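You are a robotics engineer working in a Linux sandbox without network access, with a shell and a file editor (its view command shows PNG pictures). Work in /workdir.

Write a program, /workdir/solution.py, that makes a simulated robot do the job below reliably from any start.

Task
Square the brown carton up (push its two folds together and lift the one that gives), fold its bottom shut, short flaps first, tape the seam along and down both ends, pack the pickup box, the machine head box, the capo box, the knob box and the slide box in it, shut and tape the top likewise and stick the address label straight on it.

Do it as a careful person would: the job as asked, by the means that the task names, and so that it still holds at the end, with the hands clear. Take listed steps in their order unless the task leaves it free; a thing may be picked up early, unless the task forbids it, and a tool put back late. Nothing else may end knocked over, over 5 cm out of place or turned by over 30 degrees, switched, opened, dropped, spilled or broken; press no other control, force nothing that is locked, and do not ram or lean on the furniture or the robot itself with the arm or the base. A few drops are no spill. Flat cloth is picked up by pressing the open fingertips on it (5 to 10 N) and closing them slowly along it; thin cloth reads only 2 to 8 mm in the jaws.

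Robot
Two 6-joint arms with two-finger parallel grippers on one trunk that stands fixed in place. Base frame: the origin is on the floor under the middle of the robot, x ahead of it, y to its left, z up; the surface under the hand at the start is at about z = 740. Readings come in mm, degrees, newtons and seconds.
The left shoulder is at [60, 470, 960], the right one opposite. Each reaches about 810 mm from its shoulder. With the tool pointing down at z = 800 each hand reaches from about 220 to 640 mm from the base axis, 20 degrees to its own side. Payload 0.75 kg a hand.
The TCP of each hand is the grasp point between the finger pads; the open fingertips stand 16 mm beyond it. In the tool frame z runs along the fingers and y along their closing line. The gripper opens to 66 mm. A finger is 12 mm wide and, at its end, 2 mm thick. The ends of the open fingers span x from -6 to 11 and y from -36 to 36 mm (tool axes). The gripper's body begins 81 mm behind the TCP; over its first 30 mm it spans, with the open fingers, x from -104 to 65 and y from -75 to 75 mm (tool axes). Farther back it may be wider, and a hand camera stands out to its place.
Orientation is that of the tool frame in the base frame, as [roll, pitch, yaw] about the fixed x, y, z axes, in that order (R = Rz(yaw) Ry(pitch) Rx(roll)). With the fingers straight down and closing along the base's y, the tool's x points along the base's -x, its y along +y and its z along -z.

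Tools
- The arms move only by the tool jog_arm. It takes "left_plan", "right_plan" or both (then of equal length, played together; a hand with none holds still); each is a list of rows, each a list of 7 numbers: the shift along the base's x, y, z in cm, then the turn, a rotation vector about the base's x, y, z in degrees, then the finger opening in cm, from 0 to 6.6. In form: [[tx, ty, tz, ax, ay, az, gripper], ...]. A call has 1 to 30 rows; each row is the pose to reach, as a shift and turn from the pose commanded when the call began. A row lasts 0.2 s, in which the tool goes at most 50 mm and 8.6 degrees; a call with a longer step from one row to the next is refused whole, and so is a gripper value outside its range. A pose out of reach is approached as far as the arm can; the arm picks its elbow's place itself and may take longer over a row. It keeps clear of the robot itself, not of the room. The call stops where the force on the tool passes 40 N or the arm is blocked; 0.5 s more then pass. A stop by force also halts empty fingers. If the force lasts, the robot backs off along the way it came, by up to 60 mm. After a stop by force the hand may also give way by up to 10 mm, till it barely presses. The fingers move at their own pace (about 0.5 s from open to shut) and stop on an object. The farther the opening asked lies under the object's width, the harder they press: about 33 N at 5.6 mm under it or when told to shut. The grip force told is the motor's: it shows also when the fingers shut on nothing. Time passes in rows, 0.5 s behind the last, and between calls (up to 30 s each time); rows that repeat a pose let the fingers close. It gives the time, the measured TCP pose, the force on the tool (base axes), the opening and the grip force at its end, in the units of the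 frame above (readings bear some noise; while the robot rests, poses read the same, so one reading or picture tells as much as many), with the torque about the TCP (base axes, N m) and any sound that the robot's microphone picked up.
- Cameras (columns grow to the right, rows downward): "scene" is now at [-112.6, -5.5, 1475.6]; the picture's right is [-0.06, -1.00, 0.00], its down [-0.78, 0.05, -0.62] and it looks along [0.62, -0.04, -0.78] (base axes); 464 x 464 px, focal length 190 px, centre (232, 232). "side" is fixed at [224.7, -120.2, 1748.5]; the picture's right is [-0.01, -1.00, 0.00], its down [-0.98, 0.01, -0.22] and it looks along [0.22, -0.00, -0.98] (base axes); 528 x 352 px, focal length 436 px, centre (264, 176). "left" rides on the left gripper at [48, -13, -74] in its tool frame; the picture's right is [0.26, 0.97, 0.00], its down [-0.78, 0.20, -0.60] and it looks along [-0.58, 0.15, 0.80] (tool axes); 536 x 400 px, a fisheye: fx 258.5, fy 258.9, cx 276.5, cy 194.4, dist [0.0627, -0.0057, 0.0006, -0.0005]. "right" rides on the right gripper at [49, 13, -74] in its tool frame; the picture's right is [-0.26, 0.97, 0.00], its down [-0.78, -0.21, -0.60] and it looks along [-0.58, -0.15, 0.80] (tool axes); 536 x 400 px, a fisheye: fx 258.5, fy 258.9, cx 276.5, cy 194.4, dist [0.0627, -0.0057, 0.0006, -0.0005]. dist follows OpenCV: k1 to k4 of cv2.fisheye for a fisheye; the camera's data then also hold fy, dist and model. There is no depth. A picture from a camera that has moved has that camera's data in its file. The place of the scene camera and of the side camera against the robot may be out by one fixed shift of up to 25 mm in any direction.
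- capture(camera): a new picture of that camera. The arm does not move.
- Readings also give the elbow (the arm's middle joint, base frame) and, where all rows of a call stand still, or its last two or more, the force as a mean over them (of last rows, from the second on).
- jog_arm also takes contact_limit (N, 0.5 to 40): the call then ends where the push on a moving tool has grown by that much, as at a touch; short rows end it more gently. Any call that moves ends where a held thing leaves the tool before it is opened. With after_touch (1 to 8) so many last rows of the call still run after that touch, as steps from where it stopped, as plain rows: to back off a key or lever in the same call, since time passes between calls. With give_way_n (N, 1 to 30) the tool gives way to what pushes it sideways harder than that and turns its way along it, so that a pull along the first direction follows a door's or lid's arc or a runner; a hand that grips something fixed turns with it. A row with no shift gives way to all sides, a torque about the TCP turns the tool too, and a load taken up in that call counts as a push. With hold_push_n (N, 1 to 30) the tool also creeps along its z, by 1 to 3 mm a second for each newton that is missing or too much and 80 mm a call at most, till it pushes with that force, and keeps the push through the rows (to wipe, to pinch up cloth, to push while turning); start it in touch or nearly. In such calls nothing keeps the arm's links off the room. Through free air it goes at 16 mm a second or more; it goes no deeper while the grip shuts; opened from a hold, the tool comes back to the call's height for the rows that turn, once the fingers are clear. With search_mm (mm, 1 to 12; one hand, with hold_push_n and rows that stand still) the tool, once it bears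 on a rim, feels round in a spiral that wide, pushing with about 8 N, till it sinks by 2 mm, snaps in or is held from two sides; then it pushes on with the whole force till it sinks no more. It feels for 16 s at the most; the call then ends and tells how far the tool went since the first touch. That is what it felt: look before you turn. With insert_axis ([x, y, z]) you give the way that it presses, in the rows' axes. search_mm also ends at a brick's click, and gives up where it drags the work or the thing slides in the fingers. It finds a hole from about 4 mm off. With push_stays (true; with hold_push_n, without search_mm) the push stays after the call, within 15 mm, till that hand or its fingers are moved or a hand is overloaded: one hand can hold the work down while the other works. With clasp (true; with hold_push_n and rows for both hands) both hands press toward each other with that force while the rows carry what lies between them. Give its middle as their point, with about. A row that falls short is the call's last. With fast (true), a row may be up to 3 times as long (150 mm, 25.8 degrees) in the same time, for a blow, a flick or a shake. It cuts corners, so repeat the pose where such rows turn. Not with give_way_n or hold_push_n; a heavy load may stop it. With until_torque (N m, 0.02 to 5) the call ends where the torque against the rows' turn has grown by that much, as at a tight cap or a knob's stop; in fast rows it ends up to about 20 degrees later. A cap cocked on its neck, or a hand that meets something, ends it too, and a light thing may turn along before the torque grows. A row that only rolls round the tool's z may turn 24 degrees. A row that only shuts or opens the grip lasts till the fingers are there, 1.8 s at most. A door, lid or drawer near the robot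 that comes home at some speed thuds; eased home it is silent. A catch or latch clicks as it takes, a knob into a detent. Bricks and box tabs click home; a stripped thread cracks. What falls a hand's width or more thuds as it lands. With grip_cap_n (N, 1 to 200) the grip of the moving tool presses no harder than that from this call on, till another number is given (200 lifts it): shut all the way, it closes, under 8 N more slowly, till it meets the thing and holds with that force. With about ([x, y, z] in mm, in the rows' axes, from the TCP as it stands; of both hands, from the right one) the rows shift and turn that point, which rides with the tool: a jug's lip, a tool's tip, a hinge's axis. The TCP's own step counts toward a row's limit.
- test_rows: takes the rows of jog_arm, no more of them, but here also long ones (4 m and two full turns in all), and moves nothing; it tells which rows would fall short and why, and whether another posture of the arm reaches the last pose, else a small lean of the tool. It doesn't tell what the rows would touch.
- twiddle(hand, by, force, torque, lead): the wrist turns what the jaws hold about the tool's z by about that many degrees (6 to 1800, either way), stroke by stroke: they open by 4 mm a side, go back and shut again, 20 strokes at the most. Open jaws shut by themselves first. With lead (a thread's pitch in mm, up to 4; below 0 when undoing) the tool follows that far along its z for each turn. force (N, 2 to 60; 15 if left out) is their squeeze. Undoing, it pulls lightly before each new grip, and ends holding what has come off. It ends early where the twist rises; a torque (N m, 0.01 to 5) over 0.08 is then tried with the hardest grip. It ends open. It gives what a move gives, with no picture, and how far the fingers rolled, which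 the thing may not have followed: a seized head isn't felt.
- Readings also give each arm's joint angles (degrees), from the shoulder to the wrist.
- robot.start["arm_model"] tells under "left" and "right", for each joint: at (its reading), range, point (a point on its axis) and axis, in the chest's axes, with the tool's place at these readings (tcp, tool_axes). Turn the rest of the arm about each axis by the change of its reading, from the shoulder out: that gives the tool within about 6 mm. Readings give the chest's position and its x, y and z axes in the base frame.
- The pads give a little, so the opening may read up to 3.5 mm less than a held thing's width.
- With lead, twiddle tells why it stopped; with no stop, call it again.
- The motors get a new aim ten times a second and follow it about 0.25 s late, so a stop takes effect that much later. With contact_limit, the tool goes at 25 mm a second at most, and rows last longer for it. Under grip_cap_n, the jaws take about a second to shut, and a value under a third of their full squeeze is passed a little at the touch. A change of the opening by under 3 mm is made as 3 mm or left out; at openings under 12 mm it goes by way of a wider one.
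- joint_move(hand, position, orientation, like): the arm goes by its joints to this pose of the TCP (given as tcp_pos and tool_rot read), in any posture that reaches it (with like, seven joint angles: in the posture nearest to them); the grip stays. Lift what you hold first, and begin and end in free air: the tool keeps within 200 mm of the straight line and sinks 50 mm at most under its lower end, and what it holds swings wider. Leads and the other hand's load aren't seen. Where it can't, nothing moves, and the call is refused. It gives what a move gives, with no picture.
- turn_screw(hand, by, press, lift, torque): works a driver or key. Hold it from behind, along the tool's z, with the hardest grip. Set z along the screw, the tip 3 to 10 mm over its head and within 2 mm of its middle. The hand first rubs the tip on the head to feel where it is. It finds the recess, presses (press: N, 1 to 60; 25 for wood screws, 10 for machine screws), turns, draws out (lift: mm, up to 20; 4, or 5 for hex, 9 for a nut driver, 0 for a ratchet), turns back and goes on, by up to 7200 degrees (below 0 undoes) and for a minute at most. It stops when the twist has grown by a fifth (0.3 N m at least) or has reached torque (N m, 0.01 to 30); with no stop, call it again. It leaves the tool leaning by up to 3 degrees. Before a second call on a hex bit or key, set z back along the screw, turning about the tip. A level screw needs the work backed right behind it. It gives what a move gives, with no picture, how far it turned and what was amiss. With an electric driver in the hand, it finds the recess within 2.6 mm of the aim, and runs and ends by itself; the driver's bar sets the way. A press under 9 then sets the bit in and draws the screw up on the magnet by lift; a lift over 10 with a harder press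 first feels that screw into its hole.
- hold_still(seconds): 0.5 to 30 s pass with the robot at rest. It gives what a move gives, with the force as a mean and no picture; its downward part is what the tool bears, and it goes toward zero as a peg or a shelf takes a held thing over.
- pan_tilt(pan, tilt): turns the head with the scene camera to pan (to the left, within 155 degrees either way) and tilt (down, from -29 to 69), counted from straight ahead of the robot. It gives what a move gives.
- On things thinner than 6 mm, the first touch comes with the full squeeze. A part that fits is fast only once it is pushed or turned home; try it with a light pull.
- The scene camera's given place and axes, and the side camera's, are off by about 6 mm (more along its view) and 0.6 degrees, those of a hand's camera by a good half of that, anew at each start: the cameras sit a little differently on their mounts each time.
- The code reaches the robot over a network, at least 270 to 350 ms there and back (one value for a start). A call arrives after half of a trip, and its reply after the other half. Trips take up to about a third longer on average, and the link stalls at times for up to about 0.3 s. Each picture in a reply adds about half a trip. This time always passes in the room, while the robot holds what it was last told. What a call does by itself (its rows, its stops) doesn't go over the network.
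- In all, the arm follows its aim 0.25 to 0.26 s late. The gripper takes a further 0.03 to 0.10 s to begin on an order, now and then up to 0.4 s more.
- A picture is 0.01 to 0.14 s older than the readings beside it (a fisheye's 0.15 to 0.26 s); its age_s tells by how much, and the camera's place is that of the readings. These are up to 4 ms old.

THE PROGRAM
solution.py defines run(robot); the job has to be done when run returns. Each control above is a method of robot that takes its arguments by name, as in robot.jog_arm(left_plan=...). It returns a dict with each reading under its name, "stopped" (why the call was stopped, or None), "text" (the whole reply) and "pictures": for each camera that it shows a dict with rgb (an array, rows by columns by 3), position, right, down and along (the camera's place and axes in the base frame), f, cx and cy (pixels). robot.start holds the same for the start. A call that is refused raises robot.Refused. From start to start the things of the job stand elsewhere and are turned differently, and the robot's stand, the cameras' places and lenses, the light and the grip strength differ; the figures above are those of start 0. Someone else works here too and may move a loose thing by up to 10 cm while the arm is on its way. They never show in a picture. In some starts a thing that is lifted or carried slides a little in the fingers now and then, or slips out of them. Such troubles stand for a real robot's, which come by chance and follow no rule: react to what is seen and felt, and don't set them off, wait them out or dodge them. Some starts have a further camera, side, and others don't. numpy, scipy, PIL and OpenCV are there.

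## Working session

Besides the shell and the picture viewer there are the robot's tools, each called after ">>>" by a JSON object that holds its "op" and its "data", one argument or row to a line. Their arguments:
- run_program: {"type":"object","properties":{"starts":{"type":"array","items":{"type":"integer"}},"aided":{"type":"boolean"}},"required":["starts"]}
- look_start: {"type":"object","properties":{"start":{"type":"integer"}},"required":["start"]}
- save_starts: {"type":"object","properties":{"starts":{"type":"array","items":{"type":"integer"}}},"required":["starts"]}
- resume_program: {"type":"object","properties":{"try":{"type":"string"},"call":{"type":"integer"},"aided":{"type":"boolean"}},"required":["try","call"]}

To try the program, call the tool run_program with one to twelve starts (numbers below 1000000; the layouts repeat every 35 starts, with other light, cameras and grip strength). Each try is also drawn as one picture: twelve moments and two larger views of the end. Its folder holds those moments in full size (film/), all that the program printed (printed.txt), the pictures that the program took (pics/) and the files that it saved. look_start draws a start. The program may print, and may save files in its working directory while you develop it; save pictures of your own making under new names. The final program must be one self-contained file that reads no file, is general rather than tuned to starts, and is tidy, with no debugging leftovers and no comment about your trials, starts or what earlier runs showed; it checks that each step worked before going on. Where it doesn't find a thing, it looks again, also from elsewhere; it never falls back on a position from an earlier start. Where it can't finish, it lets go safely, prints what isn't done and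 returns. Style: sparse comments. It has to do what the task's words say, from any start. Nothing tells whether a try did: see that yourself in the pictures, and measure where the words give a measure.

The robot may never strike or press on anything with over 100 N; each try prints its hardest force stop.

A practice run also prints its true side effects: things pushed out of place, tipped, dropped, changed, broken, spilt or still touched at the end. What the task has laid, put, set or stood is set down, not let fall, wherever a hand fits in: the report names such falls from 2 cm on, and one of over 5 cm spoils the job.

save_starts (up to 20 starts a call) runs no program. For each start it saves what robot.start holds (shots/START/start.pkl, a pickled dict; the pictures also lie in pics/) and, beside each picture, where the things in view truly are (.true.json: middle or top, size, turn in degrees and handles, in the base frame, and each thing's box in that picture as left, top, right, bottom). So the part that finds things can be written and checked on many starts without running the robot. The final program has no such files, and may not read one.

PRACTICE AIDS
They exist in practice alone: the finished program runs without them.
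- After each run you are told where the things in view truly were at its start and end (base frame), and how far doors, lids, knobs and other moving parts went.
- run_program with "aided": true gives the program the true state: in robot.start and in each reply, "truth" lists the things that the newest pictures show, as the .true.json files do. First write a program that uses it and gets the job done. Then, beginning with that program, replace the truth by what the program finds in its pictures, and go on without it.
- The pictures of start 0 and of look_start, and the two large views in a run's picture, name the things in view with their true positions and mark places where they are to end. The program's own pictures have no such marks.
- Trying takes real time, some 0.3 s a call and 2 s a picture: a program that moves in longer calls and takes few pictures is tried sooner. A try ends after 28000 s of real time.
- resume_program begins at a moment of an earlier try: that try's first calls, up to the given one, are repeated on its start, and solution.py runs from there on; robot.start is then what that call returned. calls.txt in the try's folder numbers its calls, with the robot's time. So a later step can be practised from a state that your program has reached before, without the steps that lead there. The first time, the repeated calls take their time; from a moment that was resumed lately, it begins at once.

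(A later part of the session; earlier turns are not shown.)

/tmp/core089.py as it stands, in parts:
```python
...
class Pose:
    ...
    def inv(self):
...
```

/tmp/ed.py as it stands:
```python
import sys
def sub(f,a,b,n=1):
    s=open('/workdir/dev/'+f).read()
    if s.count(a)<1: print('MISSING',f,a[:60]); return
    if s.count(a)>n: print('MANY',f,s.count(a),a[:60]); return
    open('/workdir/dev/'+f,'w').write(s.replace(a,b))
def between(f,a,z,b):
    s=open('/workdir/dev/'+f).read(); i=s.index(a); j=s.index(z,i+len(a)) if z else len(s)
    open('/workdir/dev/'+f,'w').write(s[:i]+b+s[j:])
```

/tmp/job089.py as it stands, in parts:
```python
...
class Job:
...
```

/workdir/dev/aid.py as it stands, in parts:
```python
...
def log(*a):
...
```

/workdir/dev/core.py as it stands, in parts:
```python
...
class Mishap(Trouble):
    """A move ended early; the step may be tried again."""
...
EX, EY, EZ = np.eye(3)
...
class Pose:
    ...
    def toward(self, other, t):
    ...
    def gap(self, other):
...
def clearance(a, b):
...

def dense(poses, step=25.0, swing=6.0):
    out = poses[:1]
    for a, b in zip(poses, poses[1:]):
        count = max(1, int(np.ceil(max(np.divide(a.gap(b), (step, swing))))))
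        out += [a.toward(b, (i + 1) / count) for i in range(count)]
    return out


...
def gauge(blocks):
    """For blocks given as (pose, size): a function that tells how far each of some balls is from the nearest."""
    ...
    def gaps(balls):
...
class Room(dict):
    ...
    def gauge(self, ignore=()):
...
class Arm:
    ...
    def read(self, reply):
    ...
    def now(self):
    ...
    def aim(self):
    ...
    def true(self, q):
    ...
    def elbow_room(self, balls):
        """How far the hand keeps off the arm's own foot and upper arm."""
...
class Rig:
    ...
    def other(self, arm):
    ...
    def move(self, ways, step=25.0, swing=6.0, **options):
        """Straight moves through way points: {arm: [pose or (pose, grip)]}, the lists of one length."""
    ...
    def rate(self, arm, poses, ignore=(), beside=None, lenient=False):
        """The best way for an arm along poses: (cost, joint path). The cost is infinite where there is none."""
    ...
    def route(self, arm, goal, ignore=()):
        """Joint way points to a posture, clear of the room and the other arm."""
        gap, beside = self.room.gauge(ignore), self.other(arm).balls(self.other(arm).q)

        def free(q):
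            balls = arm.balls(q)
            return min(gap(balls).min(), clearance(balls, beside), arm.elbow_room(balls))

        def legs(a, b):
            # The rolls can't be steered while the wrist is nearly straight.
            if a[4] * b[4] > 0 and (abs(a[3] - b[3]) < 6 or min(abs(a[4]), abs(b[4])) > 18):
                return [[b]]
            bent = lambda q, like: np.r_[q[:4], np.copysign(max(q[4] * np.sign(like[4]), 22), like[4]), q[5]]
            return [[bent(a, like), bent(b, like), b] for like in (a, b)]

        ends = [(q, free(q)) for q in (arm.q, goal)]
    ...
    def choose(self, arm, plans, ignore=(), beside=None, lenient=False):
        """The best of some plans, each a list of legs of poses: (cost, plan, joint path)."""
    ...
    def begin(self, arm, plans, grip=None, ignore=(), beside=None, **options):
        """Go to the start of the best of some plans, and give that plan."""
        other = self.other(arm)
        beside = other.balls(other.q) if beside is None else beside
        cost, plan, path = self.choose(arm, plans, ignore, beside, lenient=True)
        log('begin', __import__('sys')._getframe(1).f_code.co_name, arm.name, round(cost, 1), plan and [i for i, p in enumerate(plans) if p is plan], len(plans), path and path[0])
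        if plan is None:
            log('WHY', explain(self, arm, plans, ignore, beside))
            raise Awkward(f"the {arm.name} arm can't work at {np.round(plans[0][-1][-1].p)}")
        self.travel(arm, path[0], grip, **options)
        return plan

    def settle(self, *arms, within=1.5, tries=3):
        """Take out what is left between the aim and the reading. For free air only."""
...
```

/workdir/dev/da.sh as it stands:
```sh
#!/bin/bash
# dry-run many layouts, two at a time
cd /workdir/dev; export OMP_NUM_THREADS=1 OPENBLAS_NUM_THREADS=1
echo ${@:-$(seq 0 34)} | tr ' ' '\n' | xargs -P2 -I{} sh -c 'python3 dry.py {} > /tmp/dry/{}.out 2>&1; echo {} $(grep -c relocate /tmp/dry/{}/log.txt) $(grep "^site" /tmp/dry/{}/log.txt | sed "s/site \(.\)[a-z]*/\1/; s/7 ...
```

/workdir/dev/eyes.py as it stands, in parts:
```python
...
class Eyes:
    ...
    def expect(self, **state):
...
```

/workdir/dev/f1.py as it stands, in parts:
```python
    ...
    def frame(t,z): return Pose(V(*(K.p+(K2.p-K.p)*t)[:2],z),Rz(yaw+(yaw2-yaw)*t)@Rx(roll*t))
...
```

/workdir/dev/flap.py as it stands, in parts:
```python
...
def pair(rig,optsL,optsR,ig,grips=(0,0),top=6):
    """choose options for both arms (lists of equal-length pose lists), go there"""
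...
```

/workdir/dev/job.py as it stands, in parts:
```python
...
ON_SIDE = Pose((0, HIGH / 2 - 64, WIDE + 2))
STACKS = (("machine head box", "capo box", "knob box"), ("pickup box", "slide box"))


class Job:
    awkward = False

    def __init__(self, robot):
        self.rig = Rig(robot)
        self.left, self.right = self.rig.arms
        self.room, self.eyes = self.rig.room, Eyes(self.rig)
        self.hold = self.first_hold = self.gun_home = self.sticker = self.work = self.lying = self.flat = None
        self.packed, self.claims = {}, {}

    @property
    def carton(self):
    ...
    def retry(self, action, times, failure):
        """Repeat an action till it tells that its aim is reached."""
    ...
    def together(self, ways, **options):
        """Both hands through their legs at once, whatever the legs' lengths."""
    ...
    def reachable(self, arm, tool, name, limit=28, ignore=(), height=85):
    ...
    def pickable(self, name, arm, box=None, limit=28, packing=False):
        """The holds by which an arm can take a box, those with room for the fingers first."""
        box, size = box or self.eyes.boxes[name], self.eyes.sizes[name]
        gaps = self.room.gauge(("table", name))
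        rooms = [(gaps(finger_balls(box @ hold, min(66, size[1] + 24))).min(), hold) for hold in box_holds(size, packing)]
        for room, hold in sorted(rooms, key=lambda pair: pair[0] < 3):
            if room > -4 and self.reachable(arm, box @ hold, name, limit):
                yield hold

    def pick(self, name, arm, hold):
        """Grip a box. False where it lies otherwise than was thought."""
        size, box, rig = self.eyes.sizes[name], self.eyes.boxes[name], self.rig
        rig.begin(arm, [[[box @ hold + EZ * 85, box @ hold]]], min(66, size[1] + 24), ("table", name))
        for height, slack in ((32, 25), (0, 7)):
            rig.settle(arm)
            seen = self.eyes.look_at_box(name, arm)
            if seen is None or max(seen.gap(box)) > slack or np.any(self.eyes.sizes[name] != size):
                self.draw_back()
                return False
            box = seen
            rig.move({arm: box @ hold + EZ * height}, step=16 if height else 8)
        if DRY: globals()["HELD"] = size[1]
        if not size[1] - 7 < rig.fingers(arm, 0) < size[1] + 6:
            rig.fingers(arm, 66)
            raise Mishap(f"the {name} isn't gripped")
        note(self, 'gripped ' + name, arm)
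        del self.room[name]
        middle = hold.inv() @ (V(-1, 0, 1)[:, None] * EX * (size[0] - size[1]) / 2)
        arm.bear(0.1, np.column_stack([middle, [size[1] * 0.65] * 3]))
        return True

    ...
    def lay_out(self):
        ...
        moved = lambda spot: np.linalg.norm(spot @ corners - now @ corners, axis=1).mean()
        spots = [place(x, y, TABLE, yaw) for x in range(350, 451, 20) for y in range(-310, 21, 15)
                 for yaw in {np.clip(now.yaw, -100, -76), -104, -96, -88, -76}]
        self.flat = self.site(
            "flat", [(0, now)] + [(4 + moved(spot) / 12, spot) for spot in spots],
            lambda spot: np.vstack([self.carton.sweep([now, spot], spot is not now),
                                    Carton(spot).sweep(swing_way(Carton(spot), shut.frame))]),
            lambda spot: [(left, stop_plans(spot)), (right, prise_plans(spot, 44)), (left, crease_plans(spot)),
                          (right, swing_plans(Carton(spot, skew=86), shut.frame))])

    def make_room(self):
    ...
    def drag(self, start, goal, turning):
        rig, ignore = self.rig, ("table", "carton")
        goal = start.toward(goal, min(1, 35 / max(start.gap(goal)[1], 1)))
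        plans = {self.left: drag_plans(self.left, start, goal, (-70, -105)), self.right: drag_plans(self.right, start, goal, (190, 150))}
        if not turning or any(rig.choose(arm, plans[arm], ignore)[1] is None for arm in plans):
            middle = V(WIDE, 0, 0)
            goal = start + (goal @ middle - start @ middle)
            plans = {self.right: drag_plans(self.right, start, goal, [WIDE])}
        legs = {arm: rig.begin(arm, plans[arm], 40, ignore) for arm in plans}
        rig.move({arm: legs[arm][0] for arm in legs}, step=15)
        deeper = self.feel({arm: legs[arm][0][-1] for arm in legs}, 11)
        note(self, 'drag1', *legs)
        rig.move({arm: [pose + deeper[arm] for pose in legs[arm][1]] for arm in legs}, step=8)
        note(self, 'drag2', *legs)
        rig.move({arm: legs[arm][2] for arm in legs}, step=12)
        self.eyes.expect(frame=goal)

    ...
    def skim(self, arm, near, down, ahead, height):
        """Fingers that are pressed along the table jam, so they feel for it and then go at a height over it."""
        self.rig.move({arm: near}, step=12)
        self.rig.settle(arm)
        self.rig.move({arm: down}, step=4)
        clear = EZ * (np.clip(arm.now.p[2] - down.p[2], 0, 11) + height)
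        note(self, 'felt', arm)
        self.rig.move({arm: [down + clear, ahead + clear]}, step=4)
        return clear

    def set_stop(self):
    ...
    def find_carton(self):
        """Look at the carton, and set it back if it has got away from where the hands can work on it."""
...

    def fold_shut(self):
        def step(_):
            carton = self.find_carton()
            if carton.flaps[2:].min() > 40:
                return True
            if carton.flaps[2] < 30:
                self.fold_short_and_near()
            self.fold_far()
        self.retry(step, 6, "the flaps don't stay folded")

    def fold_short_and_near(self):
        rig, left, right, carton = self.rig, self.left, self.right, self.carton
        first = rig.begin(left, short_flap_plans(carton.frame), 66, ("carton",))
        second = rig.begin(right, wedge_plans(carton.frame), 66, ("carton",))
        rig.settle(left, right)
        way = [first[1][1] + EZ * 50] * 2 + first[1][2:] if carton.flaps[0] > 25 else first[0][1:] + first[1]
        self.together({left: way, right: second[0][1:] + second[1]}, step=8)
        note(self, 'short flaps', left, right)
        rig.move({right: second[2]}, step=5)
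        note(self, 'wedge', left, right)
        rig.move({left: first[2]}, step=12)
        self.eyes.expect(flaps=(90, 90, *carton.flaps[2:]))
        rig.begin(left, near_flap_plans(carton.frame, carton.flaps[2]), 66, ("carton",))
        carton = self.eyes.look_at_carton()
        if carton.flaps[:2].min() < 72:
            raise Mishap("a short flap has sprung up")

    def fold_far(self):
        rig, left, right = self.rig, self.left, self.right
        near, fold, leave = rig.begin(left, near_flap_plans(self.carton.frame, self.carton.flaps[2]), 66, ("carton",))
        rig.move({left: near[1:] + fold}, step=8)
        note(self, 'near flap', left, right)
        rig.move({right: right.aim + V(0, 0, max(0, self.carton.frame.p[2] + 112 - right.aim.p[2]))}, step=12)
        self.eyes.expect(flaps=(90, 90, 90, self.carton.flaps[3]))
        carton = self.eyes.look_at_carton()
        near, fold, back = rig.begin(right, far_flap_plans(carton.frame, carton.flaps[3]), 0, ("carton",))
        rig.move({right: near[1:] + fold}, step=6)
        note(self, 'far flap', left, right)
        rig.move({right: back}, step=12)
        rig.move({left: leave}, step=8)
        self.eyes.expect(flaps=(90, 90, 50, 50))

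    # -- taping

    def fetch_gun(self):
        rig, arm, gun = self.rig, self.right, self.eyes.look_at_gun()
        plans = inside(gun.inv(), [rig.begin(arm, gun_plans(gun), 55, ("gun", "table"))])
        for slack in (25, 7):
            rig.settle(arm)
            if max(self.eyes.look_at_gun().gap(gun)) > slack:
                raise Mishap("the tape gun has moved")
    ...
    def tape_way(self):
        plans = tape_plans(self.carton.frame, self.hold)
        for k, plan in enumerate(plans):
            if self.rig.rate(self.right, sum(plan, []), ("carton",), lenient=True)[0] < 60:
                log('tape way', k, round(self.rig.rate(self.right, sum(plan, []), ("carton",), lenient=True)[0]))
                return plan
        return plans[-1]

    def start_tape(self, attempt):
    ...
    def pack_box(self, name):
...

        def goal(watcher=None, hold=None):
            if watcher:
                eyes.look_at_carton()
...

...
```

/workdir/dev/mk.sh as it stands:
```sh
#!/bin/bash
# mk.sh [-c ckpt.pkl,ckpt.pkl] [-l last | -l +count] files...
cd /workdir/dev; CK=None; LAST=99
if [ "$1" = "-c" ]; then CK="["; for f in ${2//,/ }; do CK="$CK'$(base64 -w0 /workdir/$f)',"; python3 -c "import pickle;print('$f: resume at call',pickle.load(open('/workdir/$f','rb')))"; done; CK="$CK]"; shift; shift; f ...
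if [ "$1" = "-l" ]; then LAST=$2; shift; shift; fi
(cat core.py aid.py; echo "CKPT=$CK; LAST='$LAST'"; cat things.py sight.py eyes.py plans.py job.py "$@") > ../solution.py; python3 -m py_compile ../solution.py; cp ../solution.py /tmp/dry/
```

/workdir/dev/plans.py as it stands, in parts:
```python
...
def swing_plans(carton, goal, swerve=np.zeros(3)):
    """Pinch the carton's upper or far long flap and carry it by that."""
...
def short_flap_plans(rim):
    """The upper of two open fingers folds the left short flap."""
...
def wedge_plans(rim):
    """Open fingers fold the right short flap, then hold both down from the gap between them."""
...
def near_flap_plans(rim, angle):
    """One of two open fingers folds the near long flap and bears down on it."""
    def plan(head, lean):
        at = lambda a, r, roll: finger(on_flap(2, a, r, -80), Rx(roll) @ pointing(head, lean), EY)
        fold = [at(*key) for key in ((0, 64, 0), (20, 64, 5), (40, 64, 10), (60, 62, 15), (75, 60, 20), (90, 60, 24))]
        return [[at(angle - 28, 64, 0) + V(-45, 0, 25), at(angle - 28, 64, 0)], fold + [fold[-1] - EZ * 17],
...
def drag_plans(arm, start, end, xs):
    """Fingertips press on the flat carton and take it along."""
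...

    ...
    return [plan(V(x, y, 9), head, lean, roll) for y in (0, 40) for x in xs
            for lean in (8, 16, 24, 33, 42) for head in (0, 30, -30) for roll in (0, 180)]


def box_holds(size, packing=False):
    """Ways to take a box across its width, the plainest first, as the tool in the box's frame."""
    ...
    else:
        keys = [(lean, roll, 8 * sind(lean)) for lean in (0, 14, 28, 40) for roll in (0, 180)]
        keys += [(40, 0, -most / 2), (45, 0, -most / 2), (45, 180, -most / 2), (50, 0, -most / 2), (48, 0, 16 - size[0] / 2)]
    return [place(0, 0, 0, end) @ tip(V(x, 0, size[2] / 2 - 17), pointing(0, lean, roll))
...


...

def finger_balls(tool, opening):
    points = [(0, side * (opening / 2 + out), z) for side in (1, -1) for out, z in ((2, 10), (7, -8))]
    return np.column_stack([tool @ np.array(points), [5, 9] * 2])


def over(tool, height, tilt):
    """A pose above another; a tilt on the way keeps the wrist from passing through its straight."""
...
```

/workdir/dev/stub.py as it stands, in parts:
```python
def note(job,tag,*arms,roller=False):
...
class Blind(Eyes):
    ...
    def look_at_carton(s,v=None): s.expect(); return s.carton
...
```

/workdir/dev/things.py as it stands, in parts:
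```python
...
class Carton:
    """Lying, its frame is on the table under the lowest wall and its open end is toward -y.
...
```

```bash
cd /workdir; cat > /tmp/e.py <<'E'
exec(open('/tmp/ed.py').read())
between('plans.py','def finger_balls(','def over(','')
sub('core.py','''def dense(poses''','''def finger_balls(tool, opening):
    points = [(0, side * (opening / 2 + out), z) for side in (1, -1) for out, z in ((2, 10), (7, -8), (10, -28), (15, -52))]
    return np.column_stack([tool @ np.array(points), [5, 9, 13, 17] * 2])


def dense(poses''')
sub('core.py','''        gap, beside = self.room.gauge(ignore), self.other(arm).balls(self.other(arm).q)

        def free(q):
            balls = arm.balls(q)
            return min(gap(balls).min(), clearance(balls, beside), arm.elbow_room(balls))
''','''        gap, other = self.room.gauge(ignore), self.other(arm)
        beside = np.vstack([other.balls(other.q), finger_balls(other.aim, other.width)])

        def free(q):
            balls = arm.balls(q)
            return min(gap(balls).min(), clearance(np.vstack([balls, finger_balls(arm.true(q), arm.width)]), beside),
                       arm.elbow_room(balls))
''')
between('job.py','    def fold_shut(self):','    # -- taping','''    def fold_shut(self):
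        """The carton slides away from a flap that is being folded, so the other hand always bears on it."""
        rig, left, right = self.rig, self.left, self.right

        def step(_):
            near, far = self.find_carton().flaps[2:]
            if min(near, far) > 40:
                return True
            wedged = near <= 40 and far < 20
            if wedged:
                self.fold_short()
            first, second = (left, right) if wedged or near > 40 else (right, left)
            leave = self.fold_long(first)
            if wedged:
                rig.move({right: right.aim + EZ * max(0, self.carton.frame.p[2] + 112 - right.aim.p[2])}, step=12)
            if self.eyes.look_at_carton().flaps[2 if first is left else 3] < 65:
                raise Mishap("a long flap isn't down")
            rig.move({second: self.fold_long(second)}, step=12)
            rig.move({first: leave}, step=8)
            self.eyes.expect(flaps=(90, 90, 50, 50))
        self.retry(step, 8, "the flaps don't stay folded")

    def fold_short(self):
        rig, left, right, carton = self.rig, self.left, self.right, self.carton
        first = rig.begin(left, short_flap_plans(carton.frame), 66, ("carton",))
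        second = rig.begin(right, wedge_plans(carton.frame), 66, ("carton",))
        rig.settle(left, right)
        way = [first[1][1] + EZ * 50] * 2 + first[1][2:] if carton.flaps[0] > 25 else first[0][1:] + first[1]
        self.together({left: way, right: second[0][1:] + second[1]}, step=8)
        note(self, 'short flaps', left, right)
        rig.move({right: second[2]}, step=5)
        note(self, 'wedge', left, right)
        rig.move({left: first[2]}, step=12)
        self.eyes.expect(flaps=(90, 90, *carton.flaps[2:]))
        rig.begin(left, near_flap_plans(carton.frame, carton.flaps[2]), 66, ("carton",))
        if self.eyes.look_at_carton().flaps[:2].min() < 72:
            raise Mishap("a short flap has sprung up")

    def fold_long(self, arm):
        """Fold a long flap and bear on it. Gives the way off it."""
        k, plans, grip = (2, near_flap_plans, 66) if arm is self.left else (3, far_flap_plans, 0)
        near, fold, leave = self.rig.begin(arm, plans(self.carton.frame, self.carton.flaps[k]), grip, ("carton",))
        self.rig.move({arm: near[1:] + fold}, step=8 if k == 2 else 6)
        note(self, 'near flap' if k == 2 else 'far flap', *self.rig.arms)
        self.eyes.expect(flaps=np.where(np.arange(4) == 5 - k, self.carton.flaps, 90))
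        return leave

''')
sub('plans.py',"((0, 64, 0), (20, 64, 5), (40, 64, 10), (60, 62, 15), (75, 60, 20), (90, 60, 24))","((0, 66, 0), (20, 69, 5), (40, 71, 10), (60, 71, 15), (75, 69, 20), (90, 66, 24))")
sub('plans.py',"for lean in (8, 16, 24, 33, 42) for head","for lean in (8, 16, 24, 33, 42, 49) for head")
sub('plans.py',"""        keys += [(40, 0, -most / 2)""","""        keys += [(lean, roll, x) for lean in (0, 20) for roll in (0, 180) for x in (most, -most)]
        keys += [(40, 0, -most / 2)""")
between('job.py','        rooms = [(gaps(finger_balls','    def pick(self','''        rooms = [(gaps(finger_balls(box @ hold, min(66, size[1] + 24))).min(), hold) for hold in box_holds(size, packing)]
        for room, hold in sorted(rooms, key=lambda pair: (pair[0] < 3, pair[0] < 7)):
            tool = box @ hold
            barred = any(np.linalg.norm(tool @ ALONG_FINGERS - points, axis=1).max() < 7 for points in self.barred)
            if room > -4 and not barred and self.reachable(arm, tool, name, limit):
                yield hold

''')
sub('job.py','''            box = seen
            rig.move({arm: box @ hold + EZ * height}, step=16 if height else 8)
''','''            box = seen
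            # A hold stays barred if something stops the hand on its way there.
            self.barred.append(box @ hold @ ALONG_FINGERS)
            rig.move({arm: box @ hold + EZ * height}, step=16 if height else 8)
            self.barred.pop()
''')
sub('job.py','STACKS = (','ALONG_FINGERS = np.array([(0, 0, 16), (0, 0, -60)], float)\nSTACKS = (')
sub('job.py','''class Job:
    awkward = False

''','''class Job:
''')
sub('job.py',"self.packed, self.claims = {}, {}","self.packed, self.claims, self.barred, self.awkward = {}, {}, [], False")
sub('job.py','''                          (right, swing_plans(Carton(spot, skew=86), shut.frame))])''','''                          (right, swing_plans(Carton(spot, skew=86), shut.frame))]
            + [(left, drag_plans(left, now.toward(spot, 0.5), spot, (-70, -108)))] * (now.gap(spot)[1] > 5))''')
sub('job.py',"(-70, -105))","(-70, -108))")
# leftovers
sub('job.py',"""        self.rig.move({arm: [down + clear, ahead + clear]}, step=4)
        return clear
""","""        self.rig.move({arm: [down + clear, ahead + clear]}, step=4)
""")
sub('job.py',"def goal(watcher=None, hold=None):","def goal(watcher=None):")
sub('job.py',"""        for k, plan in enumerate(plans):
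            if self.rig.rate(self.right, sum(plan, []), ("carton",), lenient=True)[0] < 60:
                log('tape way', k, round(self.rig.rate(self.right, sum(plan, []), ("carton",), lenient=True)[0]))
                return plan
        return plans[-1]
""","""        return next((plan for plan in plans if self.rig.rate(self.right, sum(plan, []), ("carton",), lenient=True)[0] < 60), plans[-1])
""")
sub('core.py',"        cost, plan, path = self.choose(arm, plans, ignore, beside, lenient=True)\n        log('begin', __import__('sys')._getframe(1).f_code.co_name, arm.name, round(cost, 1),","        _, plan, path = self.choose(arm, plans, ignore, beside, lenient=True)\n        log('begin', __import__('sys')._getframe(1).f_code.co_name, arm.name, round(_, 1),")
E
python3 /tmp/e.py; cat dev/stub.py; sed -n 60,116p dev/aid.py; cd dev; ./mk.sh stub.py; ./da.sh 30 11
```

```text
def note(job,tag,*arms,roller=False):
    rig=job.rig; F=job.carton.frame; x=''
    if roller: x=f"roller{F.inv()@(job.right.now@job.hold.inv()@ROLLER)} {job.heard().count('rip')}rip {'snap'*job.heard().count('snap')}"
    log(f"{tag} #{rig.robot.n}",*[f"{a.name[0]} e{F.R.T@(a.now.p-a.aim.p)} F{F.R.T@a.force} w{a.width:.0f}" for a in arms],x,'|',re.sub(r' (bw|rw)=[-0-9.]*','',cstate(rig.reply)))
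def check(name,m,*more):
    T=Counted.T; s=f"  see {name} #{Counted.last} {m.met:.0f}/{m.missed:.0f}"; p=m.thing
    if name=='carton':
        g=lambda n: T.get('brown carton '+n,{}).get('now'); fl=('left','right','back','front') if p.floored and p.standing else ('left','right','front','back'); t=T.get('brown carton inside')
        s+=f" {p.frame.p} {p.frame.yaw:.0f} {'S' if p.standing else 'L'} skew {p.skew:.0f}({g('left wall')}) flaps {np.round(p.flaps)}({[g(n+(' top flap' if p.floored else ' bottom flap')) for n in fl]})"
        if t:
            G=place(*t['top'][:2],TABLE,t['yaw']); fr=G@Pose((82*cosd(p.skew),0,0)) if p.standing else G@Pose((0,-44 if p.floored else 44,0))
            s+=f" err{(p.frame.p-fr.p)[:2]} {wrap(p.frame.yaw-fr.yaw):.1f}"
    elif p is not None:
        k,o,per={'gun':('red tape gun',0,360),'label':('address label',90,360)}.get(name,(name,0,180)); t=T.get(k)
        s+=f" {p.p} {p.yaw:.0f}"+(f" err{p.p-t['centre']} {wrap(p.yaw-t['yaw']-o,per):.1f}" if t else '')+' '+' '.join(str(np.round(a,1)) for a in more)
    log(s)
class Blind(Eyes):
    def see(s,*n): return []
    def survey(s):
        T=truth(s.rig.robot.start); s.top=GRID[...,0]>245; s.free=(GRID[...,0]>262)&(GRID[...,0]<680)&(GRID[...,1]<560); pts=[]
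        for n,t in T.items():
            if n in BOXES: s.put_box(n,place(*t['centre'],t['yaw']))
        t=T['address label']; s.put_label(place(*t['centre'],t['yaw']+90)); t=T.get('red tape gun',dict(centre=(540,-560,769),yaw=5)); s.put_gun(place(*t['centre'],t['yaw']))
        t=T['brown carton inside']; s.carton=Carton(place(*t['top'][:2],TABLE,t['yaw'])@Pose((0,44,0)),skew=2); s.expect()
        P=s.rig.robot.start.get('clutter')
        if P is not None: s.room.clutter=cKDTree(P[0]); s.free=P[1]
    def look_at_gun(s): return s.gun
    def look_at_label(s): return s.label
    def label_on_feeder(s): return False
    def label_on_carton(s,p): return True
    def seam_taped(s): return True,True
    def gun_in_hand(s,arm,hold,v=None): return hold
    def look_at_boxes(s,v=None): pass
    def look_at_box(s,n,arm): return s.boxes[n]
    def box_in_hand(s,n,arm,hold): return hold
    def look_at_carton(s,v=None): s.expect(); return s.carton
FIRST=0
def run(robot):
    global Eyes
    if DRY: Eyes=Blind
    robot=Counted(robot)
    job=restore(robot) if CKPT else Job(robot)
    if DRY: job.eyes.__class__=Blind
    steps=job.steps()
    first=FIRST if FIRST else getattr(job,'next',0)
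    for k in range(first,min(len(steps),int(LAST)+(first if LAST[0]=='+' else 1))):
        log('=====',k,steps[k][0],'t',job.rig.reply['clock'],'call',robot.n); 
        try: job.do(steps[k][1])
        except Trouble as e:
            if DRY: raise
            print('TROUBLE',k,e); return
        job.next=k+1; checkpoint(str(k+1),job,robot)
        f=io.BytesIO(base64.b64decode(c)); got.append((pickle.load(f),U(f).load()))
    robot.n,o=min(got,key=lambda g:abs(g[1].rig.reply['clock']-robot.start.get('clock',0)))
    Counted.first=robot.n
    o.eyes.__dict__.setdefault('ways',{})
    return o
def cal20(rig):
    L,R=rig.arms
    L.offset,L.shift=V(0.31,0.33,-0.47,-1.32,-0.31,-1.17),V(-3.56,-1.61,-0.31)
    R.offset,R.shift=V(0.95,-0.05,0.29,-3.31,1.71,2.29),V(6.71,3.86,0.81)
def view(arm,target,along,dist,zmin=800,avoid=()):
    """feasible pose whose camera sits at target-along*dist and looks roughly at target"""
    best=None
    for extra in (0,40,80,120,160,220):
      for roll in range(-180,180,20):
        for ax in (0,15,30,-15):
          for ay in (0,20,-20):
            P=look(arm.name,target,along,dist+extra,EZ if abs(unit(along)[2])<0.95 else EX)
            C=P@CAMT[arm.name]; C=C@Pose((0,0,0),Rz(roll)@Rx(-ax)@Ry(ay)); P=C@CAMT[arm.name].inv()
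            pts=P@np.array([[0,36,16],[0,-36,16],[65,0,-62],[-104,0,-100],[-104,0,-150],[0,75,-81],[0,-75,-81],[0,0,-200.]])
            if pts[:,2].min()<zmin: continue
            q=arm.ik(P,arm.q)
            if q is None or np.any(q<Q_LOW+5) or np.any(q>Q_HIGH-5): continue
            if any(clearance(arm.balls(q),b)<10 for b in avoid): continue
            cost=extra*0.5+abs(roll)*0.2+abs(ax)+abs(ay)+np.abs(q-arm.q).max()*0.1
            if best is None or cost<best[0]: best=(cost,P)
      if best: return best[1]
    raise Trouble('no view')
def start_for(arm,poses):
    ok=[q for q in arm.postures(poses[0]) if arm.follow(dense(poses),q) is not None]
    return min(ok,key=lambda q:np.abs(q-arm.q).max(),default=None)
DRY=False
def why(rig,arm,poses,ignore=()):
    poses=dense(poses)
    if not arm.postures(poses[0]): print('no posture; wrist dist',np.linalg.norm(poses[0].p-poses[0].R[:,2]*HAND-arm.shoulder))
    for first in arm.postures(poses[0]):
        path=arm.follow(poses,first)
        if path is None: print('cannot follow from',first); continue
        Q=np.array(path); gaps={}
        for n in rig.room:
            if n in ignore: continue
            g=gauge([rig.room[n]]); gaps[n]=round(min(g(arm.balls(q)).min() for q in path))
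        o=rig.other(arm); gaps['arm']=round(min(clearance(arm.balls(q),o.balls(o.q)) for q in path))
        print(Q[0],Q[-1],'slack',round(min((Q-Q_LOW).min(),(Q_HIGH-Q).min())),'jerk',round(np.abs(np.diff(Q,axis=0)).max(initial=0)),{k:g for k,g in gaps.items() if g<25})
def explain(rig,arm,plans,ignore=(),beside=None):
    out=[]
    for plan in plans:
        poses=dense(sum(plan,[])); rs=[]
        for first in arm.postures(poses[0]):
            path=arm.follow(poses,first)
            if path is None:
                k=next(i for i in range(len(poses)) if arm.follow(poses[:i+1],first) is None); rs.append((-50,f'follow{k}/{len(poses)}'+('far' if np.linalg.norm(poses[k].p-poses[k].R[:,2]*HAND-arm.shoulder)>603 else ''))); continue
            Q=np.array(path); B=[arm.balls(q) for q in path]; A=np.vstack(B); g={n:gauge([b])(A).min() for n,b in rig.room.items() if not n.startswith(ignore)}
            g['clutter']=(rig.room.clutter.query(A[:,:3])[0]-A[:,3]).min(); g['elbow']=min(map(arm.elbow_room,B)); S=np.minimum(Q-Q_LOW,Q_HIGH-Q).min(0); g[f'q{S.argmin()}']=S.min()-8; g['jerk']=21-np.abs(np.diff(Q,axis=0)).max(initial=0)
            if beside is not None: g['arm']=clearance(A,beside)+10
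            k=min(g,key=g.get); rs.append((g[k],f'{k}{g[k]:.0f}'))
        out.append(max(rs,default=(-99,'far' if np.linalg.norm(poses[0].p-poses[0].R[:,2]*HAND-arm.shoulder)>603 else 'limits')))
    return ' '.join(dict.fromkeys(s for _,s in sorted(out,reverse=True)))[:200]
11 0 s 16 [ 378 -182 ] -52 194 l 10 [ 452 -170 ] -66 162 TypeError: can't multiply sequence by non-int of type 'numpy.bool'
30 0 s 15 [ 378 -182 ] -52 59 l 32 [ 452 -170 ] -66 28 TypeError: can't multiply sequence by non-int of type 'numpy.bool'
```

```bash
cd /workdir; cat > /tmp/e.py <<'E'
exec(open('/tmp/ed.py').read())
sub('job.py',"* (now.gap(spot)[1] > 5))","* int(now.gap(spot)[1] > 5))")
sub('aid.py',"    o.eyes.__dict__.setdefault('ways',{})\n","    o.eyes.__dict__.setdefault('ways',{}); o.__dict__.setdefault('barred',[]); o.__dict__.setdefault('awkward',False)\n")
E
python3 /tmp/e.py; cd dev; ./mk.sh stub.py; time ./da.sh 30 11; ./mk.sh -c runs/089_start5/ck_4.pkl,runs/089_start7/ck_4.pkl,runs/089_start10/ck_4.pkl -l 4 stub.py
```

```text
30 9 s 15 [ 378 -182 ] -52 59 l 32 [ 452 -170 ] -66 28 f 81 [ 350 -220 ] -96 39 dry ok, clock 1357
11 10 s 16 [ 378 -182 ] -52 194 l 10 [ 452 -170 ] -66 162 f 30 [430 -85 ] -96 56 dry ok, clock 1318
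runs/089_start5/ck_4.pkl: resume at call 403
runs/089_start7/ck_4.pkl: resume at call 338
runs/089_start10/ck_4.pkl: resume at call 491
real	1m3.769s
user	2m0.547s
sys	0m0.138s
```

>>> {"op": "resume_program", "data": {
  "try": "089_start7",
  "call": 338,
  "aided": true
}}

```text
start 7: the program ran to its end; ended at 780 s after 81 calls; force stops 0; side effects: none; picture: runs/090_start7/film.png
truly, at the start (base frame, mm): pickup box middle [345.0, 184.0, 759.0], turned 51.0 degrees; brown carton inside top [427.0, -250.0, 823.0], turned -93.0 degrees; machine head box middle [454.0, 183.0, 756.0], turned -62.0 degrees; capo box middle [620.0, -61.0, 753.0], turned -89.0 degrees; knob box middle [467.0, -40.0, 754.0], turned 110.0 degrees; slide box middle [431.0, 64.0, 756.0], turned 58.0 degrees; address label middle [597.0, 100.0, 815.0], turned -106.0 degrees; brown carton left bottom flap middle [386.0, -208.0, 748.0], turned to 0.0 degrees (shut 90.0, open 0.0); brown carton front bottom flap middle [380.0, -248.0, 742.0], turned to 0.0 degrees (shut 90.0, open 0.0); brown carton left wall middle [473.0, -212.0, 748.0], turned to 2.0 degrees (shut 90.0, open 0.0); brown carton back bottom flap middle [372.0, -407.0, 751.0], turned to 0.0 degrees (shut 90.0, open 0.0); brown carton back wall middle [463.0, -412.0, 751.0], turned to 178.0 degrees (shut 90.0, open 0.0); brown carton left top flap middle [561.0, -217.0, 748.0], turned to 0.0 degrees (shut 90.0, open 0.0); brown carton front top flap middle [563.0, -257.0, 742.0], turned to 0.0 degrees (shut 90.0, open 0.0); brown carton back top flap middle [554.0, -417.0, 751.0], turned to 0.0 degrees (shut 90.0, open 0.0); label feeder middle [622.0, 93.0, 777.0], turned -106.0 degrees
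truly, at the end (base frame, mm): brown carton middle [311.0, -230.0, 871.0], turned -55.0 degrees; pickup box middle [345.0, 183.0, 759.0], turned 51.0 degrees; brown carton inside top [378.0, -183.0, 916.0], turned -55.0 degrees; machine head box middle [454.0, 183.0, 756.0], turned -62.0 degrees; capo box middle [372.0, 420.0, 753.0], turned -180.0 degrees; knob box middle [369.0, 347.0, 754.0], turned 1.0 degrees; slide box middle [371.0, 272.0, 756.0], turned 0.0 degrees; address label middle [597.0, 100.0, 815.0], turned -106.0 degrees; brown carton right bottom flap middle [428.0, -251.0, 919.0], turned to 88.7 degrees (shut 90.0, open 0.0); brown carton front bottom flap middle [338.0, -211.0, 947.0], turned to 52.9 degrees (shut 90.0, open 0.0); brown carton right wall middle [450.0, -286.0, 871.0], turned to 87.6 degrees (shut 90.0, open 0.0); brown carton left wall middle [311.0, -86.0, 871.0], turned to 87.6 degrees (shut 90.0, open 0.0); brown carton left bottom flap middle [332.0, -120.0, 919.0], turned to 88.8 degrees (shut 90.0, open 0.0); brown carton back bottom flap middle [425.0, -158.0, 951.0], turned to 45.8 degrees (shut 90.0, open 0.0); brown carton back wall middle [449.0, -142.0, 871.0], turned to 92.4 degrees (shut 90.0, open 0.0); brown carton left top flap middle [311.0, -86.0, 784.0], turned to 0.0 degrees (shut 90.0, open 0.0)
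truly, parts that move: brown carton left bottom flap turns from 90 (shut) to 0 (open) degrees: 0 at the start, 0 to 95.5 on the way, 88.8 at the end; brown carton front bottom flap turns from 90 (shut) to 0 (open) degrees: 0 at the start, -3.3 to 90.5 on the way, 52.9 at the end; brown carton left wall turns from 90 (shut) to 0 (open) degrees: 2 at the start, 2 to 92.3 on the way, 87.6 at the end; brown carton back bottom flap turns from 90 (shut) to 0 (open) degrees: 0 at the start, -1.6 to 90.3 on the way, 45.8 at the end; brown carton back wall turns from 90 (shut) to 0 (open) degrees: 178 at the start, 87.7 to 178 on the way, 92.4 at the end; brown carton left top flap turns from 90 (shut) to 0 (open) degrees: 0 at the start, 0 to 0 on the way, 0 at the end; brown carton front top flap turns from 90 (shut) to 0 (open) degrees: 0 at the start, -1.6 to 4.2 on the way, 1.5 at the end; brown carton back top flap turns from 90 (shut) to 0 (open) degrees: 0 at the start, 0 to 5.3 on the way, 2.2 at the end
trying again: a long flap isn't down
```

>>> {"op": "resume_program", "data": {
  "try": "089_start10",
  "call": 491,
  "aided": true
}}

```text
start 10: the program ran to its end; ended at 1072 s after 62 calls; force stops 0; side effects: none; picture: runs/091_start10/film.png
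truly, at the start (base frame, mm): brown carton middle [444.0, -293.0, 742.0], turned -87.0 degrees; pickup box middle [386.0, 151.0, 759.0], turned 47.0 degrees; brown carton inside top [400.0, -295.0, 823.0], turned -87.0 degrees; machine head box middle [495.0, 45.0, 756.0], turned -107.0 degrees; capo box middle [331.0, 5.0, 753.0], turned 132.0 degrees; knob box middle [433.0, -111.0, 754.0], turned 15.0 degrees; slide box middle [642.0, -175.0, 756.0], turned 131.0 degrees; address label middle [597.0, 43.0, 815.0], turned -101.0 degrees; brown carton front bottom flap middle [353.0, -298.0, 742.0], turned to 0.0 degrees (shut 90.0, open 0.0); brown carton back bottom flap middle [362.0, -458.0, 751.0], turned to 0.0 degrees (shut 90.0, open 0.0); brown carton left bottom flap middle [355.0, -258.0, 748.0], turned to 0.0 degrees (shut 90.0, open 0.0); brown carton back wall middle [453.0, -453.0, 751.0], turned to 178.0 degrees (shut 90.0, open 0.0); brown carton left wall middle [442.0, -253.0, 748.0], turned to 2.0 degrees (shut 90.0, open 0.0); brown carton front top flap middle [536.0, -288.0, 742.0], turned to 0.0 degrees (shut 90.0, open 0.0); brown carton back top flap middle [545.0, -447.0, 751.0], turned to 0.0 degrees (shut 90.0, open 0.0); brown carton left top flap middle [529.0, -248.0, 748.0], turned to 0.0 degrees (shut 90.0, open 0.0)
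truly, at the end (base frame, mm): brown carton middle [313.0, -233.0, 871.0], turned -54.0 degrees; pickup box middle [380.0, 267.0, 759.0], turned 0.0 degrees; brown carton inside top [380.0, -186.0, 916.0], turned -54.0 degrees; machine head box middle [377.0, 166.0, 756.0], turned -151.0 degrees; capo box middle [346.0, 341.0, 753.0], turned 31.0 degrees; knob box middle [483.0, 180.0, 754.0], turned 30.0 degrees; slide box middle [389.0, 419.0, 756.0], turned 120.0 degrees; address label middle [597.0, 43.0, 815.0], turned -101.0 degrees; brown carton right bottom flap middle [430.0, -253.0, 919.0], turned to 88.7 degrees (shut 90.0, open 0.0); brown carton front bottom flap middle [340.0, -214.0, 947.0], turned to 52.9 degrees (shut 90.0, open 0.0); brown carton right wall middle [453.0, -287.0, 871.0], turned to 87.6 degrees (shut 90.0, open 0.0); brown carton left bottom flap middle [333.0, -123.0, 919.0], turned to 88.8 degrees (shut 90.0, open 0.0); brown carton left wall middle [310.0, -89.0, 871.0], turned to 87.6 degrees (shut 90.0, open 0.0); brown carton back bottom flap middle [426.0, -160.0, 951.0], turned to 45.8 degrees (shut 90.0, open 0.0); brown carton back wall middle [450.0, -143.0, 871.0], turned to 92.4 degrees (shut 90.0, open 0.0); brown carton left top flap middle [310.0, -89.0, 784.0], turned to 0.0 degrees (shut 90.0, open 0.0)
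truly, parts that move: brown carton front bottom flap turns from 90 (shut) to 0 (open) degrees: 0 at the start, -3.1 to 90.4 on the way, 52.9 at the end; brown carton back bottom flap turns from 90 (shut) to 0 (open) degrees: 0 at the start, -1.7 to 90.3 on the way, 45.8 at the end; brown carton left bottom flap turns from 90 (shut) to 0 (open) degrees: 0 at the start, 0 to 93.7 on the way, 88.8 at the end; brown carton back wall turns from 90 (shut) to 0 (open) degrees: 178 at the start, 89.4 to 178 on the way, 92.4 at the end; brown carton left wall turns from 90 (shut) to 0 (open) degrees: 2 at the start, 2 to 90.6 on the way, 87.6 at the end; brown carton front top flap turns from 90 (shut) to 0 (open) degrees: 0 at the start, 0 to 6.5 on the way, 1.8 at the end; brown carton back top flap turns from 90 (shut) to 0 (open) degrees: 0 at the start, 0 to 2.2 on the way, 2.2 at the end; brown carton left top flap turns from 90 (shut) to 0 (open) degrees: 0 at the start, 0 to 0 on the way, 0 at the end
```

```bash
cd /workdir; for r in runs/09*; do echo $r; cat $r/log.txt | /tmp/f 200 | grep -v "^begin"; done
```

```text
runs/090_start7
===== 4 fold the bottom shut t 603.9 call 338
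 see carton #342 153/4 [ 380.2 -182.6 922. ] -52 S skew 84(83.7) flaps [45. -1. -4. 2.]([44.4, -0.0, -3.0, 0.6]) err[-1.1 -7.9] -1.1
short flaps #348 l e[2. 2. 4.9] F[-3.4 0.6 5.9] w66 r e[ 8. -0.2 2.2] F[2.9 1.5 7. ] w66 | C[322, -231, 871] yaw-46 tilt90 bbf=-1.5 fbf=-1.5 lbf=82.7 lw=87.6 rbf=86.7 
wedge #349 l e[ 1.6 2.8 -0.3] F[-1.1 0.1 2.2] w66 r e[8.7 1.2 4.3] F[4. 1.7 8.6] w64 | C[324, -230, 871] yaw-46 tilt90 bbf=-1.5 fbf=-1.5 lbf=90.1 lw=87.6 rbf=97 
 see carton #355 70/9 [ 382.8 -183.6 922. ] -47 S skew 88(87.6) flaps [89. 89. -2. 0.]([92.5, 99.9, -1.5, -1.5]) err[ 0.2 -8.9] -1.2
near flap #358 l e[ -2.4 -24.8 42.5] F[-1. -9.7 19.7] w66 r e[ 7.6 0.1 -2.2] F[2.8 3.8 4.5] w64 | C[326, -211, 871] yaw-57 tilt90 bbf=-1.4 btf=5.3 fbf=34.8 lbf=93.4 lw=92.3 rbf=100.8 
 see carton #363 129/6 [ 413.2 -157.8 922. ] -67 S skew 90(90.0) flaps [75. 78. 13. -3.]([76.9, 78.1, 11.9, -1.1]) err[-2. -9.4] -0.2
MISHAP a long flap isn't down
 see carton #370 171/27 [ 414.5 -156.5 922. ] -69 S skew 90(90.0) flaps [73. 73. 12. -2.]([76.9, 78.1, 11.8, -1.1]) err[-1.4 -9.7] -1.6
clasp0 #377 l e[-3.1 1.8 -2.8] F[-13.7 -1.3 3.1] w0 r e[7. 1. 1.9] F[9.3 6.6 0.5] w0 | C[341, -180, 871] yaw-68 tilt90 fbf=11.2 lbf=76.8 lw=89.9 rbf=76.6 
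clasp1 #378 l e[-3.4 2.2 -3.2] F[-16.1 -0.9 3.4] w0 r e[9.4 0.9 2.1] F[10.8 4.4 -0.3] w0 | C[342, -181, 871] yaw-68 tilt90 fbf=10.9 lbf=76.8 lw=89.9 rbf=76.1 
clasp2 #379 l e[-3.2 -0. -4.9] F[-13.2 -1.2 0.4] w0 r e[10.5 0.3 -1.8] F[ 5.1 -3.3 -1.1] w0 | C[316, -227, 878] yaw-52 tilt91 fbf=10.9 lbf=76.7 lw=89.9 rbf=76.1 
clasp3 #380 l e[-2.1 -2.2 -3.7] F[-11.8 -4.3 3.2] w0 r e[10.3 0.9 -0.7] F[9.1 4.6 3.7] w0 | C[316, -229, 871] yaw-51 tilt90 fbf=10.8 lbf=76.7 lw=89.8 rbf=75.9 
eased #381 l e[-0.2 -1. -1.3] F[ 1.8 -0.5 0.6] w0 r e[ 0.9 -0.2 -1.3] F[ 1.6 3.1 -1. ] w0 | C[315, -229, 871] yaw-51 tilt90 fbf=10.8 lbf=76.7 lw=89.8 rbf=75.9 
let go #382 l e[-0.4 2.6 2.5] F[ 5.6 -1.6 -2.2] w0 r e[ 0.3 -1. -1.2] F[-2.6 -5.8 0. ] w0 | C[315, -229, 871] yaw-51 tilt90 fbf=10.8 lbf=76.7 lw=89.8 rbf=75.9 
 see carton #388 151/3 [ 378.3 -186.8 922. ] -52 S skew 90(89.8) flaps [72. 75. 11. -2.]([76.7, 75.9, 10.8, -1.1]) err[-0.6 -9. ] -1.2
short flaps #394 l e[1.2 0.9 4.2] F[-5. -0.2 4.4] w66 r e[0.6 2. 1.8] F[1.3 1.9 3.3] w66 | C[316, -230, 871] yaw-51 tilt90 bbf=-1.1 fbf=11.4 lbf=83.5 lw=88.9 rbf=87.8 
wedge #395 l e[1. 1.1 0.2] F[-3.8 -0.1 1.2] w66 r e[6.3 3.3 3.5] F[2.7 1.6 3.8] w64 | C[319, -230, 872] yaw-50 tilt90 bbf=-1.2 fbf=11.4 lbf=93.1 lw=88.8 rbf=94.4 
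 see carton #401 73/6 [ 379.1 -187.4 922. ] -51 S skew 89(88.7) flaps [90. 87. 12. -1.]([94.9, 95.8, 11.5, -1.2]) err[-0.6 -9.5] -0.1
near flap #403 l e[ 1.6 -7.6 18.3] F[-4.9 -0.9 12.5] w66 r e[ 4.5 2.2 -0.6] F[2. 0.1 3. ] w64 | C[315, -227, 871] yaw-51 tilt90 bbf=-1.3.9 fbf=90.5 lbf=95.5 lw=88.6 rbf=96.5 
 see carton #408 99/6 [ 378.5 -186. 922. ] -52 S skew 89(88.7) flaps [88. 89. 92. -1.]([90.0, 90.0, 90.3, -1.5]) err[-0.5 -8.8] -0.7
far flap #411 l e[ 2.4 -9.8 18.1] F[-1.5 -0.3 12.9] w66 r e[1.4 3.9 9.5] F[ 2.9 1.8 12.9] w0 | C[306, -230, 873] yaw-56 tilt89 bbf=90.3 fbf=90.3 ftf=1.8 lbf=90 lw=88.7 rbf=90 
 see carton #419 155/5 [ 378.6 -194.7 922. ] -56 S skew 88(87.6) flaps [88. 89. 54. 46.]([88.8, 88.7, 52.9, 45.8]) err[-1.1 -9.3] -0.6
CHECKPOINT 5 419
runs/091_start10
===== 4 fold the bottom shut t 917.4 call 491
 see carton #495 149/7 [ 374.2 -179.9 922. ] -52 S skew 84(83.7) flaps [45. -1. -4. 1.]([44.6, -0.0, -3.1, 0.3]) err[-4.4 -2.8] -0.2
short flaps #515 l e[2.4 0.1 6.2] F[-5.4 0.1 5.2] w66 r e[8. 2. 7.3] F[5.2 0.2 9.3] w66 | C[321, -235, 871] yaw-46 tilt90 bbf=-1.7 fbf=-1.5 lbf=81.7 lw=87.4 rbf=82.6 
wedge #516 l e[2.5 1. 1.1] F[-3.7 0.3 1.6] w66 r e[6.9 3.8 8.2] F[ 3. 2.5 10. ] w62 | C[324, -234, 871] yaw-45 tilt90 bbf=-1.5 fbf=-1.5 lbf=90 lw=87.6 rbf=89.4 
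 see carton #522 92/4 [ 378.8 -181.2 922. ] -45 S skew 88(87.6) flaps [90. 87. -1. 0.]([92.3, 91.8, -1.5, -1.4]) err[-3.4 -2.9] -0.3
near flap #525 l e[ 2.2 -4.4 19.8] F[-0.9 -1.9 13.5] w66 r e[5.4 2.9 3.3] F[ 2. -0.6 5.8] w62 | C[320, -227, 871] yaw-48 tilt90 bbf=-1.4.9 fbf=90.4 lbf=93.7 lw=87.6 rbf=93.3 
 see carton #530 105/3 [ 379.5 -178.7 922. ] -48 S skew 88(87.6) flaps [90. 87. 91. -0.]([90.0, 90.0, 90.3, -1.4]) err[-2.3 -3.7] 0.2
far flap #533 l e[ 1.9 -8.5 19.4] F[-0.5 -2.1 14.2] w66 r e[ 0.9 4.9 10.8] F[ 1.7 2.2 12.7] w0 | C[305, -231, 873] yaw-54 tilt89 bbf=90.3 fbf=90.3 ftf=4.1 lbf=90 lw=87.6 rbf=90 
 see carton #541 160/2 [ 376.8 -191.8 922. ] -54 S skew 87(87.6) flaps [90. 85. 53. 46.]([88.8, 88.7, 52.9, 45.8]) err[-5.4 -2.8] -0.0
CHECKPOINT 5 553
```

```bash
cd /workdir; cat > dev/x1.py <<'E'
def fold_long(self, arm):
    k, plans, grip = (2, near_flap_plans, 66) if arm is self.left else (3, far_flap_plans, 0)
    near, fold, leave = self.rig.begin(arm, plans(self.carton.frame, self.carton.flaps[k]), grip, ("carton",))
    for pose in near[1:] + dense(fold, 13):
        self.rig.move({arm: pose}, step=8)
        log('tip', (self.carton.frame.inv() @ arm.now @ np.array([(0, 35, 16), (0, -35, 16)], float)).round().tolist())
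        note(self, 'nf', *self.rig.arms)
    raise SystemExit
Job.fold_long = fold_long
E
sed -i 's/    raise SystemExit/    raise Trouble("end")/' dev/x1.py; cd dev; ./mk.sh -c runs/089_start7/ck_4.pkl -l 4 stub.py x1.py
```

```text
runs/089_start7/ck_4.pkl: resume at call 338
```

>>> {"op": "resume_program", "data": {
  "try": "089_start7",
  "call": 338,
  "aided": true
}}

```text
start 7: the program ran to its end; ended at 662 s after 33 calls; force stops 0; side effects: pc carton front bottom is still touched; pc carton left bottom is still touched; pc carton right bottom is still touched; picture: runs/092_start7/film.png
truly, at the start (base frame, mm): pickup box middle [345.0, 184.0, 759.0], turned 51.0 degrees; brown carton inside top [427.0, -250.0, 823.0], turned -93.0 degrees; machine head box middle [454.0, 183.0, 756.0], turned -62.0 degrees; capo box middle [620.0, -61.0, 753.0], turned -89.0 degrees; knob box middle [467.0, -40.0, 754.0], turned 110.0 degrees; slide box middle [431.0, 64.0, 756.0], turned 58.0 degrees; address label middle [597.0, 100.0, 815.0], turned -106.0 degrees; brown carton left bottom flap middle [386.0, -208.0, 748.0], turned to 0.0 degrees (shut 90.0, open 0.0); brown carton front bottom flap middle [380.0, -248.0, 742.0], turned to 0.0 degrees (shut 90.0, open 0.0); brown carton left wall middle [473.0, -212.0, 748.0], turned to 2.0 degrees (shut 90.0, open 0.0); brown carton back bottom flap middle [372.0, -407.0, 751.0], turned to 0.0 degrees (shut 90.0, open 0.0); brown carton back wall middle [463.0, -412.0, 751.0], turned to 178.0 degrees (shut 90.0, open 0.0); brown carton left top flap middle [561.0, -217.0, 748.0], turned to 0.0 degrees (shut 90.0, open 0.0); brown carton front top flap middle [563.0, -257.0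, 742.0], turned to 0.0 degrees (shut 90.0, open 0.0); brown carton back top flap middle [554.0, -417.0, 751.0], turned to 0.0 degrees (shut 90.0, open 0.0); label feeder middle [622.0, 93.0, 777.0], turned -106.0 degrees
truly, at the end (base frame, mm): brown carton middle [325.0, -208.0, 871.0], turned -57.0 degrees; pickup box middle [345.0, 183.0, 759.0], turned 51.0 degrees; brown carton inside top [393.0, -163.0, 916.0], turned -57.0 degrees; machine head box middle [454.0, 183.0, 756.0], turned -62.0 degrees; capo box middle [372.0, 420.0, 753.0], turned -180.0 degrees; knob box middle [369.0, 347.0, 754.0], turned 1.0 degrees; slide box middle [371.0, 272.0, 756.0], turned 0.0 degrees; address label middle [597.0, 100.0, 815.0], turned -106.0 degrees; brown carton back wall middle [457.0, -112.0, 871.0], turned to 87.7 degrees (shut 90.0, open 0.0); brown carton back bottom flap middle [458.0, -112.0, 963.0], turned to -1.4 degrees (shut 90.0, open 0.0); brown carton right bottom flap middle [435.0, -230.0, 908.0], turned to 104.2 degrees (shut 90.0, open 0.0); brown carton left bottom flap middle [348.0, -91.0, 918.0], turned to 90.3 degrees (shut 90.0, open 0.0); brown carton front bottom flap middle [343.0, -195.0, 956.0], turned to 33.5 degrees (shut 90.0, open 0.0); brown carton right wall middle [458.0, -262.0, 871.0], turned to 92.3 degrees (shut 90.0, open 0.0); brown carton left wall middle [324.0, -58.0, 871.0], turned to 92.3 degrees (shut 90.0, open 0.0); brown carton back top flap middle [454.0, -114.0, 780.0], turned to 4.9 degrees (shut 90.0, open 0.0)
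truly, parts that move: brown carton left bottom flap turns from 90 (shut) to 0 (open) degrees: 0 at the start, 0 to 91.5 on the way, 90.3 at the end; brown carton front bottom flap turns from 90 (shut) to 0 (open) degrees: 0 at the start, -3 to 33.5 on the way, 33.5 at the end; brown carton left wall turns from 90 (shut) to 0 (open) degrees: 2 at the start, 2 to 92.3 on the way, 92.3 at the end; brown carton back bottom flap turns from 90 (shut) to 0 (open) degrees: 0 at the start, -1.6 to 0.6 on the way, -1.4 at the end; brown carton back wall turns from 90 (shut) to 0 (open) degrees: 178 at the start, 87.7 to 178 on the way, 87.7 at the end; brown carton left top flap turns from 90 (shut) to 0 (open) degrees: 0 at the start, 0 to 0 on the way, 0 at the end; brown carton front top flap turns from 90 (shut) to 0 (open) degrees: 0 at the start, 0 to 0 on the way, 0 at the end; brown carton back top flap turns from 90 (shut) to 0 (open) degrees: 0 at the start, -1.9 to 4.9 on the way, 4.9 at the end
TROUBLE 4 end
```

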